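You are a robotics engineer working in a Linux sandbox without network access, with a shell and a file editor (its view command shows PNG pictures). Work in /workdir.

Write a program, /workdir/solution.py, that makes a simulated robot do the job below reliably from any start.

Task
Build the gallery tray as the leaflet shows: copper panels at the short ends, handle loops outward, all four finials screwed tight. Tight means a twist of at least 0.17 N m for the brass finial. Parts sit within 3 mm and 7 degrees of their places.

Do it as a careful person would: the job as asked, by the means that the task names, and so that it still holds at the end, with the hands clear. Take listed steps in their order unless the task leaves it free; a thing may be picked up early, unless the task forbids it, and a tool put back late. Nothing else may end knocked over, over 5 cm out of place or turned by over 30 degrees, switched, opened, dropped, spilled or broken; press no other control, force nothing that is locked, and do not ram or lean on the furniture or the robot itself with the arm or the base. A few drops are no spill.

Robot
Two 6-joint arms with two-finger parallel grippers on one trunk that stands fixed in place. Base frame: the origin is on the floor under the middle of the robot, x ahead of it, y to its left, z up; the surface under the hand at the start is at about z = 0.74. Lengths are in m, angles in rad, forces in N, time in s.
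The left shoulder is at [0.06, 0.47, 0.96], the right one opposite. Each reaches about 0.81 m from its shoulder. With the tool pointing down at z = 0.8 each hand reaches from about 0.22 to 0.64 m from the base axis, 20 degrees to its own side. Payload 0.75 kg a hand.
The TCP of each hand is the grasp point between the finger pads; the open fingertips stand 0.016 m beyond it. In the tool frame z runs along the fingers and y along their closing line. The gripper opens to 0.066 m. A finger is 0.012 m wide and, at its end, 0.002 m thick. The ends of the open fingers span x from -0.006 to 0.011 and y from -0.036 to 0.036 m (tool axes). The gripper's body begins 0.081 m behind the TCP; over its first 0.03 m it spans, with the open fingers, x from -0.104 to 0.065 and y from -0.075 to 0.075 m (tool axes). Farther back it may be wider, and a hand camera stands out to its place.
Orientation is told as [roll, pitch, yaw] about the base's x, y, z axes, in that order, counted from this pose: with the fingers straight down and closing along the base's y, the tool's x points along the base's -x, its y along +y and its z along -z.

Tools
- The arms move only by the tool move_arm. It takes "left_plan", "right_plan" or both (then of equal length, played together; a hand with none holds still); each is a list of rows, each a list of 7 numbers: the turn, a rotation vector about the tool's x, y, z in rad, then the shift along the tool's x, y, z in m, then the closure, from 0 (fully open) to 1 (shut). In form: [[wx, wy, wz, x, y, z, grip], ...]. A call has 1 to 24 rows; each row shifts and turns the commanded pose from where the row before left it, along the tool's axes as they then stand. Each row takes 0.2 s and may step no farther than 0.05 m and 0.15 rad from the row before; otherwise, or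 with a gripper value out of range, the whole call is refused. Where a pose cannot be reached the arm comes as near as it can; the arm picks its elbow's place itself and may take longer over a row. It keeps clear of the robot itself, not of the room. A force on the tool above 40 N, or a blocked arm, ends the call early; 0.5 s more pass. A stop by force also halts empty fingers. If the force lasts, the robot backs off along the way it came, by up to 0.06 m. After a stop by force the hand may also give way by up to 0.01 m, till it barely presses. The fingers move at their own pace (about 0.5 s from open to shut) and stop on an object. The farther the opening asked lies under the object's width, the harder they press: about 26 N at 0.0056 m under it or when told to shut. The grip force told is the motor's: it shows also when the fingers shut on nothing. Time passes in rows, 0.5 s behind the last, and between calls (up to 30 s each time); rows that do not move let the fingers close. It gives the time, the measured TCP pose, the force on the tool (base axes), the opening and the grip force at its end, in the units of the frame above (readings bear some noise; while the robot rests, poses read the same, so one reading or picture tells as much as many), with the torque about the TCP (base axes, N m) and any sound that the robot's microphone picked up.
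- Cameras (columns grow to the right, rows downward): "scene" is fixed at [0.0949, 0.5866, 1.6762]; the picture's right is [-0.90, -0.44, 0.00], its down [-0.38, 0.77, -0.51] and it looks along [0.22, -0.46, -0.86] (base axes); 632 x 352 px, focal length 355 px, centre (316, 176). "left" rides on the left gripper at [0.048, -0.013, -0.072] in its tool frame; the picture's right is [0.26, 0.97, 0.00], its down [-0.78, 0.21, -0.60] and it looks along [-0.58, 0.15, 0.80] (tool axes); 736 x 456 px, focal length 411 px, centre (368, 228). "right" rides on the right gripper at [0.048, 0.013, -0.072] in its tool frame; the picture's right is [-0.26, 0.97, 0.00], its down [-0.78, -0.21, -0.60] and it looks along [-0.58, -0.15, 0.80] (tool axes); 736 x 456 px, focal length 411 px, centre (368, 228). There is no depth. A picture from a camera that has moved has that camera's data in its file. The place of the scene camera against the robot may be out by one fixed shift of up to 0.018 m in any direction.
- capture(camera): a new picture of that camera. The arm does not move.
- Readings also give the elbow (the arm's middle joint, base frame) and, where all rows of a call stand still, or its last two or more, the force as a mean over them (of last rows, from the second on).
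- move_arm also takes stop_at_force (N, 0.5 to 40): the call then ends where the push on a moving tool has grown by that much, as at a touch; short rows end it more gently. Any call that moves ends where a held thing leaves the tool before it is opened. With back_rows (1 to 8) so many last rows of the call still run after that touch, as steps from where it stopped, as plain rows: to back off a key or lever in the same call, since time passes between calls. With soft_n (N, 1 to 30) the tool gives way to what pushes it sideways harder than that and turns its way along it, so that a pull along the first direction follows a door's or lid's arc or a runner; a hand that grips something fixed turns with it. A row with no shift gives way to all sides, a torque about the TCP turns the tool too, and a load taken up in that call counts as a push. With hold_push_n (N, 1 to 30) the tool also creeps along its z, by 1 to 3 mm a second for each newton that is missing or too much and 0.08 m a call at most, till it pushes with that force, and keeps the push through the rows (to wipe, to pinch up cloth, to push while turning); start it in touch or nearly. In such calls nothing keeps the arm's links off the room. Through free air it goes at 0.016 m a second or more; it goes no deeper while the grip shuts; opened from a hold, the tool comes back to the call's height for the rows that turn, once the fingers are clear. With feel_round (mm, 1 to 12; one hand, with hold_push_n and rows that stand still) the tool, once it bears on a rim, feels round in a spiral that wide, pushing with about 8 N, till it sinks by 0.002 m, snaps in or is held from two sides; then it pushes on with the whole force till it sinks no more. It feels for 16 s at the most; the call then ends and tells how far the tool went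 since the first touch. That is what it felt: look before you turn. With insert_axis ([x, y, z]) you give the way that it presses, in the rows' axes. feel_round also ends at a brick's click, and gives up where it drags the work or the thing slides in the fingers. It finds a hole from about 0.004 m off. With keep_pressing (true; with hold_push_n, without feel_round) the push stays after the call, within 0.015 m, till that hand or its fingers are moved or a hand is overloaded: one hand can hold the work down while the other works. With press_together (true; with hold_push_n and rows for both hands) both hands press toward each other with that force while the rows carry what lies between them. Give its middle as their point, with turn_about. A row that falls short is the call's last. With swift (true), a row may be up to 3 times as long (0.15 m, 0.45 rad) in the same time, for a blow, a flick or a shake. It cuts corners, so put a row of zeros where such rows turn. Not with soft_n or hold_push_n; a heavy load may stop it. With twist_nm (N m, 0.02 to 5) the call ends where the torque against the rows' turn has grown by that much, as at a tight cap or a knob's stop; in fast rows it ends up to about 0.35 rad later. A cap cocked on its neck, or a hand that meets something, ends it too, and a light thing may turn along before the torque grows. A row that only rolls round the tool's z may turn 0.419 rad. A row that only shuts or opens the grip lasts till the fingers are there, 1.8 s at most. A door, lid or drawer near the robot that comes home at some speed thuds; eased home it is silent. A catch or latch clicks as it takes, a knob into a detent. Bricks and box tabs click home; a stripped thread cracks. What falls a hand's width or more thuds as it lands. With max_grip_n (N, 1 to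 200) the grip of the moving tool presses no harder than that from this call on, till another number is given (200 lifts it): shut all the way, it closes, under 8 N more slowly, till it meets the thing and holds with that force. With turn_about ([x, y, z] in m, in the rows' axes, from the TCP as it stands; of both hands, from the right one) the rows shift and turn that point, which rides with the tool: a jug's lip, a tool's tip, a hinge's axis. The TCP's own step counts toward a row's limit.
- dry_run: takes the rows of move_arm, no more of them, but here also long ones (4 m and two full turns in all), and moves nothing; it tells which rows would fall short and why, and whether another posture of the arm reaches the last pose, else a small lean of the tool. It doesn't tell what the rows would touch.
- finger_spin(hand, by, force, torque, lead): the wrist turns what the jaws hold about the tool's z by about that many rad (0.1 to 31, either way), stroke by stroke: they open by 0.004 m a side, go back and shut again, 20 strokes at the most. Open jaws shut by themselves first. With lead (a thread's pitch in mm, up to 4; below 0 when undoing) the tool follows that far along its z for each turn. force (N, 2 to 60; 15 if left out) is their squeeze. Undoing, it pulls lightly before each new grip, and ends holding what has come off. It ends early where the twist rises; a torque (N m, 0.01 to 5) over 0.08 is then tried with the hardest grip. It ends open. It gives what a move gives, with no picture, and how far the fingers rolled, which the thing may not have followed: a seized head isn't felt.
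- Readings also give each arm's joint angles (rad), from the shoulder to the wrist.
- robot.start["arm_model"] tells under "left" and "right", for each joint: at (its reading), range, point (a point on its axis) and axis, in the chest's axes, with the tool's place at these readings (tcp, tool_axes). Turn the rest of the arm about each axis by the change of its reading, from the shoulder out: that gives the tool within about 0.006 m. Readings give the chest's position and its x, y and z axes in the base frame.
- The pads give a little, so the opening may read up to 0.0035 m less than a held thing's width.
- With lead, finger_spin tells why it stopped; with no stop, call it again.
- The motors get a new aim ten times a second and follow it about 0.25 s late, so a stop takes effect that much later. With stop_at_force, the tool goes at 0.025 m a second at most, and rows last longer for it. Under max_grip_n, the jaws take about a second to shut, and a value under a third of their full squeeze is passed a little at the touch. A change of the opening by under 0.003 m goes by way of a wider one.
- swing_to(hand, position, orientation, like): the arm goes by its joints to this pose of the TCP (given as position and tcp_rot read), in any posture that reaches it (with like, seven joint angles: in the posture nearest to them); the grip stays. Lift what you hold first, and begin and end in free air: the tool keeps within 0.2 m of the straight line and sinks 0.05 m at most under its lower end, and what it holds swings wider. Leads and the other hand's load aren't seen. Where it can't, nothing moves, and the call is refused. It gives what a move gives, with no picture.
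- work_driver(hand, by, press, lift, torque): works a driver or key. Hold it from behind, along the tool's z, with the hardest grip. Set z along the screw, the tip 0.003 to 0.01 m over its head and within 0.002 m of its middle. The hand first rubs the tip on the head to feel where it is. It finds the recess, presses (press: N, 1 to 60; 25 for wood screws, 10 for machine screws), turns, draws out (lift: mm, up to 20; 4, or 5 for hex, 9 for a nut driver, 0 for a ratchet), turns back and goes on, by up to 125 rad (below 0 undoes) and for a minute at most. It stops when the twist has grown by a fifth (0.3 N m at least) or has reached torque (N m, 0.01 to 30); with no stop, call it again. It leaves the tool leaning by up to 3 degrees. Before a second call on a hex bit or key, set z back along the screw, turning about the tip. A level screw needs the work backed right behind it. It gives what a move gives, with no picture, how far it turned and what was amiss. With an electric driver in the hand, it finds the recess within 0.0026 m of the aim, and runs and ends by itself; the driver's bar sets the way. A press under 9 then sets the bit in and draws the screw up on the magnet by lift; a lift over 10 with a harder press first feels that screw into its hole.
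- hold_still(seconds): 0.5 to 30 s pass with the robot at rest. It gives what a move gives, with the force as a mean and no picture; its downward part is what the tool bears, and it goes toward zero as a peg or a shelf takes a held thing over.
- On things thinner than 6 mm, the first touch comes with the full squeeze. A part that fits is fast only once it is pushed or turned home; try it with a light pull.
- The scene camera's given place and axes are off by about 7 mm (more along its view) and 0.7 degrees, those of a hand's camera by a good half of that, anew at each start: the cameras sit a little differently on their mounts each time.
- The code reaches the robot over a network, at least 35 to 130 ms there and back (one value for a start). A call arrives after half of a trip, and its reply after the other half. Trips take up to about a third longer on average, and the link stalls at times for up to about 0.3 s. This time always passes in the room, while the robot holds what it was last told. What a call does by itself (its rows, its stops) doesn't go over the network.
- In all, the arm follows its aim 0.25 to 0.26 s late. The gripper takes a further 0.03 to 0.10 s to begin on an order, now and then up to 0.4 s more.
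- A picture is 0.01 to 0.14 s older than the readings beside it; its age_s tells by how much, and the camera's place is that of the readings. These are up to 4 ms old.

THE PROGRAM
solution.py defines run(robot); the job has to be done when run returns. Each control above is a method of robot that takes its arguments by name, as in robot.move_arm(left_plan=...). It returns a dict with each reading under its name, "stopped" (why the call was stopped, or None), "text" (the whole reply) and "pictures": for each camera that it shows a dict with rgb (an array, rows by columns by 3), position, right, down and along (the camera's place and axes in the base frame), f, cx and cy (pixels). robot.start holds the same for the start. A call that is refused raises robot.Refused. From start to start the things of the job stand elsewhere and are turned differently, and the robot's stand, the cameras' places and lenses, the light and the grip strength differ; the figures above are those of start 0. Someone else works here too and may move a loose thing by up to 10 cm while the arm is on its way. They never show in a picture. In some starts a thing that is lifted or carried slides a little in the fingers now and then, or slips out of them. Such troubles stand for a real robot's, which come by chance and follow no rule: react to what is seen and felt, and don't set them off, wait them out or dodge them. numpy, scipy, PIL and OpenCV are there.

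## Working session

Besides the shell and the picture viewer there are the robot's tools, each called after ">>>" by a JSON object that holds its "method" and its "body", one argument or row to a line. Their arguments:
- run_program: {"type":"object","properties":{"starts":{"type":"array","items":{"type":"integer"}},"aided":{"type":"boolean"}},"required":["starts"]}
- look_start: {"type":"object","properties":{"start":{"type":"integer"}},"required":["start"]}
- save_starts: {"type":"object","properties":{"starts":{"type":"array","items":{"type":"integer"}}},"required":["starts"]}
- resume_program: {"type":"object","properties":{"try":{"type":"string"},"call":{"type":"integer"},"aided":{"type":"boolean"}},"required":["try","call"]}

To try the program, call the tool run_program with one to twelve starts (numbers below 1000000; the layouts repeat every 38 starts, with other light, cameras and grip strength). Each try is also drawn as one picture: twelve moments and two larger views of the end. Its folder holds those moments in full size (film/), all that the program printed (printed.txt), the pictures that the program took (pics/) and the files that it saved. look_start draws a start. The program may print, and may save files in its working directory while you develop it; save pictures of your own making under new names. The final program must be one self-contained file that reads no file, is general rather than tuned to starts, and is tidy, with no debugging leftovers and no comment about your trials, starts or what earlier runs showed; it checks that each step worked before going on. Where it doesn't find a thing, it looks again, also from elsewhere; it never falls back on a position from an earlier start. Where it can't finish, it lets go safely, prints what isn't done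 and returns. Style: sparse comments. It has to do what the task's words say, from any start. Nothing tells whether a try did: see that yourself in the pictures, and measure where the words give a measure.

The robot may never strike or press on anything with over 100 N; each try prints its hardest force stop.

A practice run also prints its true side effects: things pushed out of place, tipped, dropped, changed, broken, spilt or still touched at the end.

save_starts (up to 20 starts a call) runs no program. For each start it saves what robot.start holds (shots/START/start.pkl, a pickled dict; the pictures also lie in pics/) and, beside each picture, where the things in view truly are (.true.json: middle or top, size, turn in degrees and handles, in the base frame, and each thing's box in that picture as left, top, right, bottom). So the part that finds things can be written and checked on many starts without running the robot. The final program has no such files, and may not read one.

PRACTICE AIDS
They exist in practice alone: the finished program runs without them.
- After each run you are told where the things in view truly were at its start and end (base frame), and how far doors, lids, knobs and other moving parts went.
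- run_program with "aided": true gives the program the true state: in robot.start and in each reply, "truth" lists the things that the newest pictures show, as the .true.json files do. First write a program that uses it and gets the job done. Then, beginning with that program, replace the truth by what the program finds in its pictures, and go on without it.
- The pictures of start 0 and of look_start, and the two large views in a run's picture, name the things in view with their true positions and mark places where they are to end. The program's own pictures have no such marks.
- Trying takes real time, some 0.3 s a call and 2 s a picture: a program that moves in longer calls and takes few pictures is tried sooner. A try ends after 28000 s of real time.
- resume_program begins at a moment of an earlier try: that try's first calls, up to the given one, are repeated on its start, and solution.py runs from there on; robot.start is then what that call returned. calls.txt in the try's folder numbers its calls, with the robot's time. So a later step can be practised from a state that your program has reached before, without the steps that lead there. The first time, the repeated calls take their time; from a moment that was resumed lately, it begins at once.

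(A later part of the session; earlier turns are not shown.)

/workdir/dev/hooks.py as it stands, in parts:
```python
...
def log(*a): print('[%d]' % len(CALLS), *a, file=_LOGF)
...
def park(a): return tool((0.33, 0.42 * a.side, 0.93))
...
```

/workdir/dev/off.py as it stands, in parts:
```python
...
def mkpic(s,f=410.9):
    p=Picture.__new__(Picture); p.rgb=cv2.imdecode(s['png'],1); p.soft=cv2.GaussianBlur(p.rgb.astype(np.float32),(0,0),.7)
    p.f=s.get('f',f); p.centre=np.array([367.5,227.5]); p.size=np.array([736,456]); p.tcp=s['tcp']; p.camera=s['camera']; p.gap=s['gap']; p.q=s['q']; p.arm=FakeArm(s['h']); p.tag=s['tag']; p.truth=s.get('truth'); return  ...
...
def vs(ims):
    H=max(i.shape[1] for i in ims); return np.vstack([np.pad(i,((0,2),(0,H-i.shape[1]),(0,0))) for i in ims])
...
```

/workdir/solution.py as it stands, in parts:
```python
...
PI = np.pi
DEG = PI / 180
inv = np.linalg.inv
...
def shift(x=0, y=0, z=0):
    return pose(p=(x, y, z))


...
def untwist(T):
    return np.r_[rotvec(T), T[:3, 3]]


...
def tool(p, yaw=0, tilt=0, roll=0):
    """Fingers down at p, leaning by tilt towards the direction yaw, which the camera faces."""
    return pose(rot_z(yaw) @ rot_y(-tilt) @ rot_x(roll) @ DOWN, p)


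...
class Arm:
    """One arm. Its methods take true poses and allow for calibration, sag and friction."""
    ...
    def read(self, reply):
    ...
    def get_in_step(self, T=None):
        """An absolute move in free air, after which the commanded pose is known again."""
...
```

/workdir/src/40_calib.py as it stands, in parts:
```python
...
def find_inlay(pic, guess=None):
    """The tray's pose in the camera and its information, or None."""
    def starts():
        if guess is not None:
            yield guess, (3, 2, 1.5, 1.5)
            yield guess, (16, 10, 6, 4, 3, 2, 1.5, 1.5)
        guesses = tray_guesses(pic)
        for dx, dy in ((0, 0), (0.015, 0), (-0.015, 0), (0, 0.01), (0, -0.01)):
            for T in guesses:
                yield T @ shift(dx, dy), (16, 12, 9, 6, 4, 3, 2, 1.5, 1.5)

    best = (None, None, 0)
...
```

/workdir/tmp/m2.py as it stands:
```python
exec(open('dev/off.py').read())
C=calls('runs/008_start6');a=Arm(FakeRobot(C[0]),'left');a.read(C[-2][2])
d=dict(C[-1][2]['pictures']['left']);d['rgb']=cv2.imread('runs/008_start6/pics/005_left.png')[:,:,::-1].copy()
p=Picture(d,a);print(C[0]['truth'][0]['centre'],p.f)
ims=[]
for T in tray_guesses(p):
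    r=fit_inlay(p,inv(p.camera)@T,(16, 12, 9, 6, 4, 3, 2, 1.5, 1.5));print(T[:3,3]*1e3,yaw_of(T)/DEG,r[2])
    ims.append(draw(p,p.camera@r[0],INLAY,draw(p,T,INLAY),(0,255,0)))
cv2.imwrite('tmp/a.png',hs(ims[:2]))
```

```bash
cd /workdir; export OMP_NUM_THREADS=1; for s in 39 40 46 64 75; do grep -c False runs/011_start$s/log.txt; grep "right True" runs/011_start$s/log.txt | tail -1; done; grep -A2 "right True" runs/011_start39/log.txt | tail -2; tail -10 runs/011_start46/log.txt | cut -c1-300; sed -i "s#runs/008_start6#runs/011_start63#g" tmp/m2.py; rm tmp/a.png; python3 tmp/m2.py
```

```text
1
[39] right True [ 0.48  0.48  1.44  0.2   1.04 -2.13] 30.3 [ 454.32 -101.52 1555.04] 0.07
0
[39] right True [ 0.79  0.73  0.94 -0.05  1.08 -2.19] 31.2 [ 472.95   29.03 1466.97] 0.1
0
[39] right True [ 0.93  0.56  1.24 -0.04  0.96 -2.23] 30.8 [ 370.7    47.48 1567.25] 0.08
0
[39] right True [ 0.85  0.5   1.51  0.04  0.87 -2.29] 35.7 [ 357.05  -16.81 1474.58] 0.08
0
[39] right True [ 0.86  0.88  0.82 -0.09  1.08 -2.14] 29.0 [ 481.39   49.57 1588.61] 0.08
[39] [[-14.57   0.45   3.24  47.72 -10.54   6.     3.14  -2.61  -0.    -0.43  -0.11   0.97  -3.83   1.49   1.12   0.47  -1.74  -1.32]
 [ -8.     5.01   1.78  21.98  -3.1   21.49   1.59  -5.31  -0.     0.43   0.11   0.38   3.38   1.42   1.38  -4.36   2.67  -0.17]]
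[79]   reply dry_run {'right hand would fall short': "row 2, 3, 4, 5, 6, 7, 8, 9, 10 (row 2: the arm would meet the robot's body; short by 0.022 m and 0.0 rad; no clear posture reaches the last pose from here; it does with the tool turned by [0.0, 0.262, 0.0] rad about the base axes)"}
[79] 0.22 8 right hand would fall short: row 2, 3, 4, 5, 6, 7, 8, 9, 10 (row 2: the arm would meet the robot's body; short by 0.022 m and 0.0 rad; no clear posture reaches the last pose from here; it does with the tool turned by [0.0, 0.262, 0.0] rad about the base axes)
[80]   reply dry_run {'right hand would fall short': "row 2, 3, 4, 5, 6, 7, 8, 9, 10 (row 2: the arm would meet the robot's body; short by 0.047 m and 0.0 rad; no clear posture reaches the last pose from here)"}
[80] 0.21 0 right hand would fall short: row 2, 3, 4, 5, 6, 7, 8, 9, 10 (row 2: the arm would meet the robot's body; short by 0.047 m and 0.0 rad; no clear posture reaches the last pose from here)
[81]   reply dry_run {'right hand would fall short': "row 2, 3, 4, 5, 6, 7, 8, 9, 10 (row 2: the arm would meet the robot's body; short by 0.043 m and 0.0 rad; no clear posture reaches the last pose from here)"}
[81] 0.21 8 right hand would fall short: row 2, 3, 4, 5, 6, 7, 8, 9, 10 (row 2: the arm would meet the robot's body; short by 0.043 m and 0.0 rad; no clear posture reaches the last pose from here)
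[82]   reply dry_run {'right hand would fall short': "row 2, 3, 4, 5, 6, 7, 8, 9, 10 (row 2: the arm would meet the robot's body; short by 0.047 m and 0.0 rad; no clear posture reaches the last pose from here)"}
[82] 0.2 0 right hand would fall short: row 2, 3, 4, 5, 6, 7, 8, 9, 10 (row 2: the arm would meet the robot's body; short by 0.047 m and 0.0 rad; no clear posture reaches the last pose from here)
[83]   reply dry_run {'right hand would fall short': "row 2, 3, 4, 5, 6, 7, 8, 9, 10 (row 2: the arm would meet the robot's body; short by 0.043 m and 0.0 rad; no clear posture reaches the last pose from here)"}
[83] 0.2 8 right hand would fall short: row 2, 3, 4, 5, 6, 7, 8, 9, 10 (row 2: the arm would meet the robot's body; short by 0.043 m and 0.0 rad; no clear posture reaches the last pose from here)
[0.496, 0.055, 0.777] 410.9
[506.  34. 750.] 90.00000000000001 163
[504.  32. 750.] 84.0 178
[506.  36. 750.] 54.00000000000001 52
[504.  34. 750.] 78.0 73
```

View /workdir/tmp/a.png

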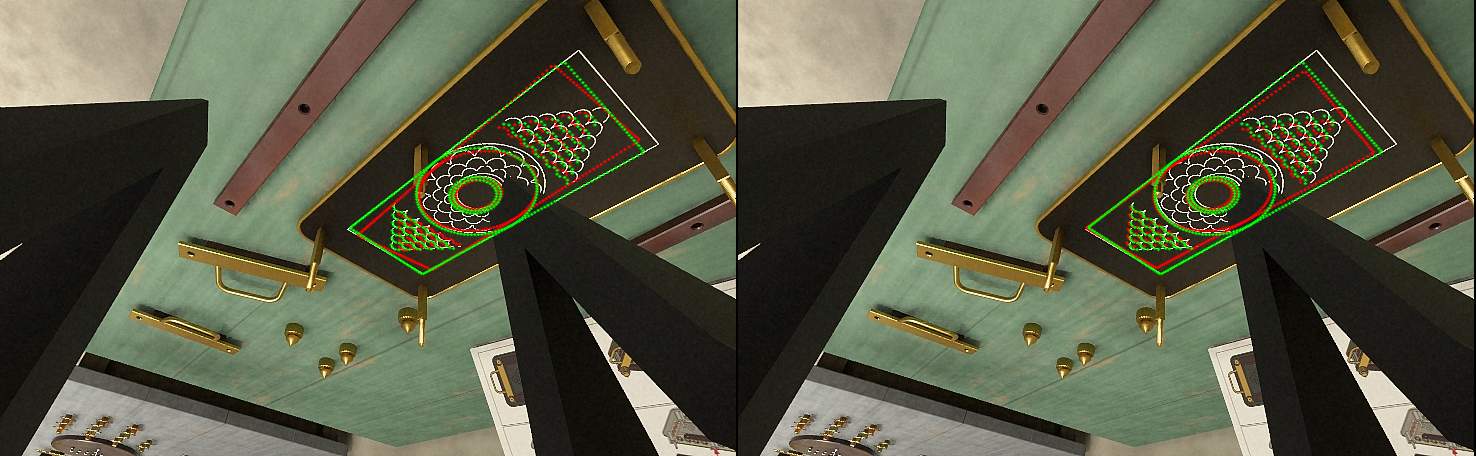

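```bash
cd /workdir; grep -E "^\[[0-9]+\] 0\.2" runs/011_start46/log.txt | cut -c1-170 | head -6; python3 - <<'E'
s=open('src/40_calib.py').read()
s=s.replace('''        for dx, dy in ((0, 0), (0.015, 0), (-0.015, 0), (0, 0.01), (0, -0.01)):
            for T in guesses:
                yield T @ shift(dx, dy), (16, 12, 9, 6, 4, 3, 2, 1.5, 1.5)
''','''        aside = (0, 0), (0.012, 0), (-0.012, 0), (0, 0.01), (0, -0.01)
        for step, farther, T in itertools.product(aside, (0, 0.07, -0.07, 0.14, -0.14), guesses):
            yield shift(*farther * (T - pic.camera)[:3, 3]) @ T @ shift(*step), (16, 12, 9, 6, 4, 3, 2, 1.5, 1.5)
''').replace("count=4","count=3")
open('src/40_calib.py','w').write(s)
E
cat >> tmp/m2.py <<'E'
import time;t=time.time();print(find_inlay(p) is not None,time.time()-t)
E
OMP_NUM_THREADS=1 python3 tmp/m2.py | tail -1
cat > dev/e9.py <<'E'
def run(robot):
    import re
    a=Arm(robot,'right');b=Arm(robot,'left');b.get_in_step(park(b));a.get_in_step(tool((.3,-.1,.92),PI/4));out=[]
    for yaw,tilt,roll in [(90,0,0),(90,0,-8),(90,0,-15),(90,0,8),(90,0,15),(90,15,0),(90,-15,0),(90,30,0),(70,0,0),(45,0,0),(0,0,0),(0,20,0),(0,35,0),(0,-15,0),(135,0,0),(170,0,0)]:
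        for x in np.arange(.18,.335,.015):
            T=tool((x,-.1,.73),yaw*DEG,tilt*DEG,roll*DEG);Z=np.r_[.22,np.arange(.16,-.001,-.008)];P=[a.aim]+[shift(z=z)@T for z in Z]
            t=robot.dry_run(right_plan=[[*untwist(inv(p)@q).tolist(),0.] for p,q in zip(P,P[1:])])['text']
            m=re.search(r'\(row (\d+): (.*?); short by ([\d.]+)',t)
            out.append((yaw,tilt,roll,x,.73+Z[int(m[1])-1]+float(m[3]) if m else 0,t))
        log(yaw,tilt,roll,[round(o[4]*1e3) for o in out[-11:]])
    pickle.dump(out,open('out.pkl','wb'))
E
cat src/[1-4]*.py dev/hooks.py dev/e9.py > solution.py
```

```text
[74] 0.25 0 right hand would fall short: row 8, 9, 10 (row 8: the arm would meet the robot's body; short by 0.005 m and 0.0 rad; no clear posture reaches the last pose fr
[75] 0.25 8 every row is in reach
[76] 0.23 0 right hand would fall short: row 2, 3, 4, 5, 6, 7, 8, 9, 10 (row 2: the arm would meet the robot's body; short by 0.009 m and 0.0 rad; no clear posture reache
[77] 0.23 8 right hand would fall short: row 3, 4, 5, 6, 7, 8, 9, 10 (row 3: the arm would meet the robot's body; short by 0.008 m and 0.0 rad; no clear posture reaches t
[78] 0.22 0 right hand would fall short: row 2, 3, 4, 5, 6, 7, 8, 9, 10 (row 2: the arm would meet the robot's body; short by 0.029 m and 0.0 rad; no clear posture reache
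[79] 0.22 8 right hand would fall short: row 2, 3, 4, 5, 6, 7, 8, 9, 10 (row 2: the arm would meet the robot's body; short by 0.022 m and 0.0 rad; no clear posture reache
True 0.24130606651306152
```

>>> {"method": "run_program", "body": {
  "starts": [6],
  "aided": true
}}

```text
start 6: the program ran to its end; ended at 30 s after 178 calls; force stops 0; side effects: none; picture: runs/012_start6/film.png
truly, at the start (base frame, m): oblong tray middle [0.373, 0.003, 0.777], turned -90.0 degrees; grooved post middle [0.235, 0.47, 0.76], turned -168.0 degrees; grooved post middle [0.326, 0.474, 0.76], turned 47.0 degrees; grooved post middle [0.532, 0.29, 0.76], turned -63.0 degrees; grooved post middle [0.51, 0.188, 0.76], turned 120.0 degrees; grooved post middle [0.431, 0.515, 0.76], turned 87.0 degrees; grooved post middle [0.266, 0.202, 0.76], turned -128.0 degrees; brass panel middle [0.43, 0.42, 0.772], turned 2.0 degrees; brass panel middle [0.432, 0.348, 0.772], turned 2.0 degrees; brass panel middle [0.433, 0.312, 0.772], turned 2.0 degrees; brass panel middle [0.435, 0.24, 0.772], turned 2.0 degrees; copper panel middle [0.431, 0.384, 0.772], turned 2.0 degrees; copper panel middle [0.434, 0.276, 0.772], turned 2.0 degrees; wooden rail middle [0.21, 0.08, 0.744], turned -94.0 degrees; wooden rail middle [0.524, 0.02, 0.744], turned -76.0 degrees; loop handle middle [0.26, -0.247, 0.752], turned -148.0 degrees
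truly, at the end (base frame, m): oblong tray middle [0.373, 0.003, 0.777], turned -90.0 degrees; grooved post middle [0.235, 0.47, 0.76], turned -168.0 degrees; grooved post middle [0.326, 0.474, 0.76], turned 47.0 degrees; grooved post middle [0.532, 0.29, 0.76], turned -63.0 degrees; grooved post middle [0.51, 0.188, 0.76], turned 120.0 degrees; grooved post middle [0.431, 0.515, 0.76], turned 87.0 degrees; grooved post middle [0.266, 0.202, 0.76], turned -128.0 degrees; brass panel middle [0.43, 0.42, 0.772], turned 2.0 degrees; brass panel middle [0.432, 0.348, 0.772], turned 2.0 degrees; brass panel middle [0.433, 0.312, 0.772], turned 2.0 degrees; brass panel middle [0.435, 0.24, 0.772], turned 2.0 degrees; copper panel middle [0.431, 0.384, 0.772], turned 2.0 degrees; copper panel middle [0.434, 0.276, 0.772], turned 2.0 degrees; wooden rail middle [0.21, 0.08, 0.744], turned -94.0 degrees; wooden rail middle [0.524, 0.02, 0.744], turned -76.0 degrees; loop handle middle [0.26, -0.247, 0.752], turned -148.0 degrees
```

```bash
cd /workdir; cat runs/012_start6/log.txt; python3 -c "
import pickle
o=pickle.load(open('runs/012_start6/out.pkl','rb'))
for r in o[1:6]:print(r[3],r[5][:260])"
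```

```text
[0] 90 0 0 [852, 852, 852, 820, 764, 0, 0, 0, 0, 0, 0]
[0] 90 0 -8 [858, 858, 857, 830, 803, 775, 0, 0, 0, 0, 0]
[0] 90 0 -15 [862, 862, 856, 837, 817, 785, 782, 0, 0, 0, 0]
[0] 90 0 8 [848, 848, 848, 806, 753, 0, 0, 0, 0, 0, 0]
[0] 90 0 15 [844, 844, 844, 747, 0, 0, 0, 0, 0, 0, 0]
[0] 90 15 0 [855, 855, 855, 824, 770, 0, 0, 0, 0, 0, 0]
[0] 90 -15 0 [854, 854, 854, 823, 770, 0, 0, 0, 0, 0, 0]
[0] 90 30 0 [856, 856, 856, 829, 781, 0, 0, 0, 0, 0, 0]
[0] 70 0 0 [854, 854, 854, 826, 792, 0, 0, 0, 0, 0, 0]
[0] 45 0 0 [854, 854, 847, 814, 763, 0, 0, 0, 0, 0, 0]
[0] 0 0 0 [852, 805, 766, 766, 755, 0, 0, 0, 0, 0, 0]
[0] 0 20 0 [855, 827, 806, 789, 789, 787, 0, 0, 0, 0, 0]
[0] 0 35 0 [849, 834, 820, 813, 811, 813, 808, 746, 0, 0, 0]
[0] 0 -15 0 [851, 754, 754, 0, 0, 0, 0, 0, 0, 0, 0]
[0] 135 0 0 [853, 853, 838, 813, 763, 742, 0, 0, 0, 0, 0]
[0] 170 0 0 [853, 828, 794, 742, 742, 742, 742, 735, 0, 0, 0]
0.195 right hand would fall short: row 8, 9, 10, 11, 12, 13, 14, 15, 16, 17, 18, 19, 20, 21, 22 (row 8: the arm would meet the robot's body; short by 0.01 m and 0.0 rad; no clear posture reaches the last pose from here)
0.21000000000000002 right hand would fall short: row 8, 9, 10, 11, 12, 13, 14, 15, 16, 17, 18, 19, 20, 21, 22 (row 8: the arm would meet the robot's body; short by 0.01 m and 0.0 rad; no clear posture reaches the last pose from here)
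0.22500000000000003 right hand would fall short: row 12, 13, 14, 15, 16, 17, 18, 19, 20, 21, 22 (row 12: the arm would meet the robot's body; short by 0.01 m and 0.0 rad; no clear posture reaches the last pose from here; it does with the tool turned by [-0.367, 0.367, 0.0] rad ab
0.24000000000000005 right hand would fall short: row 19, 20, 21, 22 (row 19: the arm would meet the robot's body; short by 0.01 m and 0.0 rad; no clear posture reaches the last pose from here; it does with the tool turned by [-0.192, 0.192, 0.0] rad about the base axes)
0.25500000000000006 every row is in reach
```

```bash
cd /workdir; export OMP_NUM_THREADS=1; rm -f tmp/a.png; cat > tmp/m8.py <<'E'
exec(open('dev/off.py').read())
ims=[]
for s,ids in((39,(20,28)),(40,(22,24)),(46,(17,29)),(75,(21,30))):
    S=pickle.load(open('runs/011_start%d/shots.pkl'%s,'rb'));row=[]
    for i in ids:
        p=mkpic(S[min(i,len(S)-1)]);L=np.log(p.soft+6);a=L[...,0]-L[...,1];b=L[...,2]-L[...,1]
        m=np.zeros(p.rgb.shape,np.uint8);m[a<-.12]=(0,70,0)
        m[(abs(a)<.12)&(abs(b)<.16)&(p.soft[...,1]>60)]=255
        m[(a>.08)&(a+1.2*b>.03)&(b>-.3)]=(255,0,255)
        m[(b<-.45)&(a>-.15)]=(0,255,255)
        m[(b<-.3)&(a+.3*b>.15)]=(0,0,255)
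        row+=[p.rgb[:,:,::-1],m]
    ims.append(cv2.resize(np.hstack(row),None,fx=.66,fy=.66,interpolation=cv2.INTER_AREA))
cv2.imwrite('tmp/a.png',vs(ims))
E
python3 tmp/m8.py
```

```text
(no output)
```

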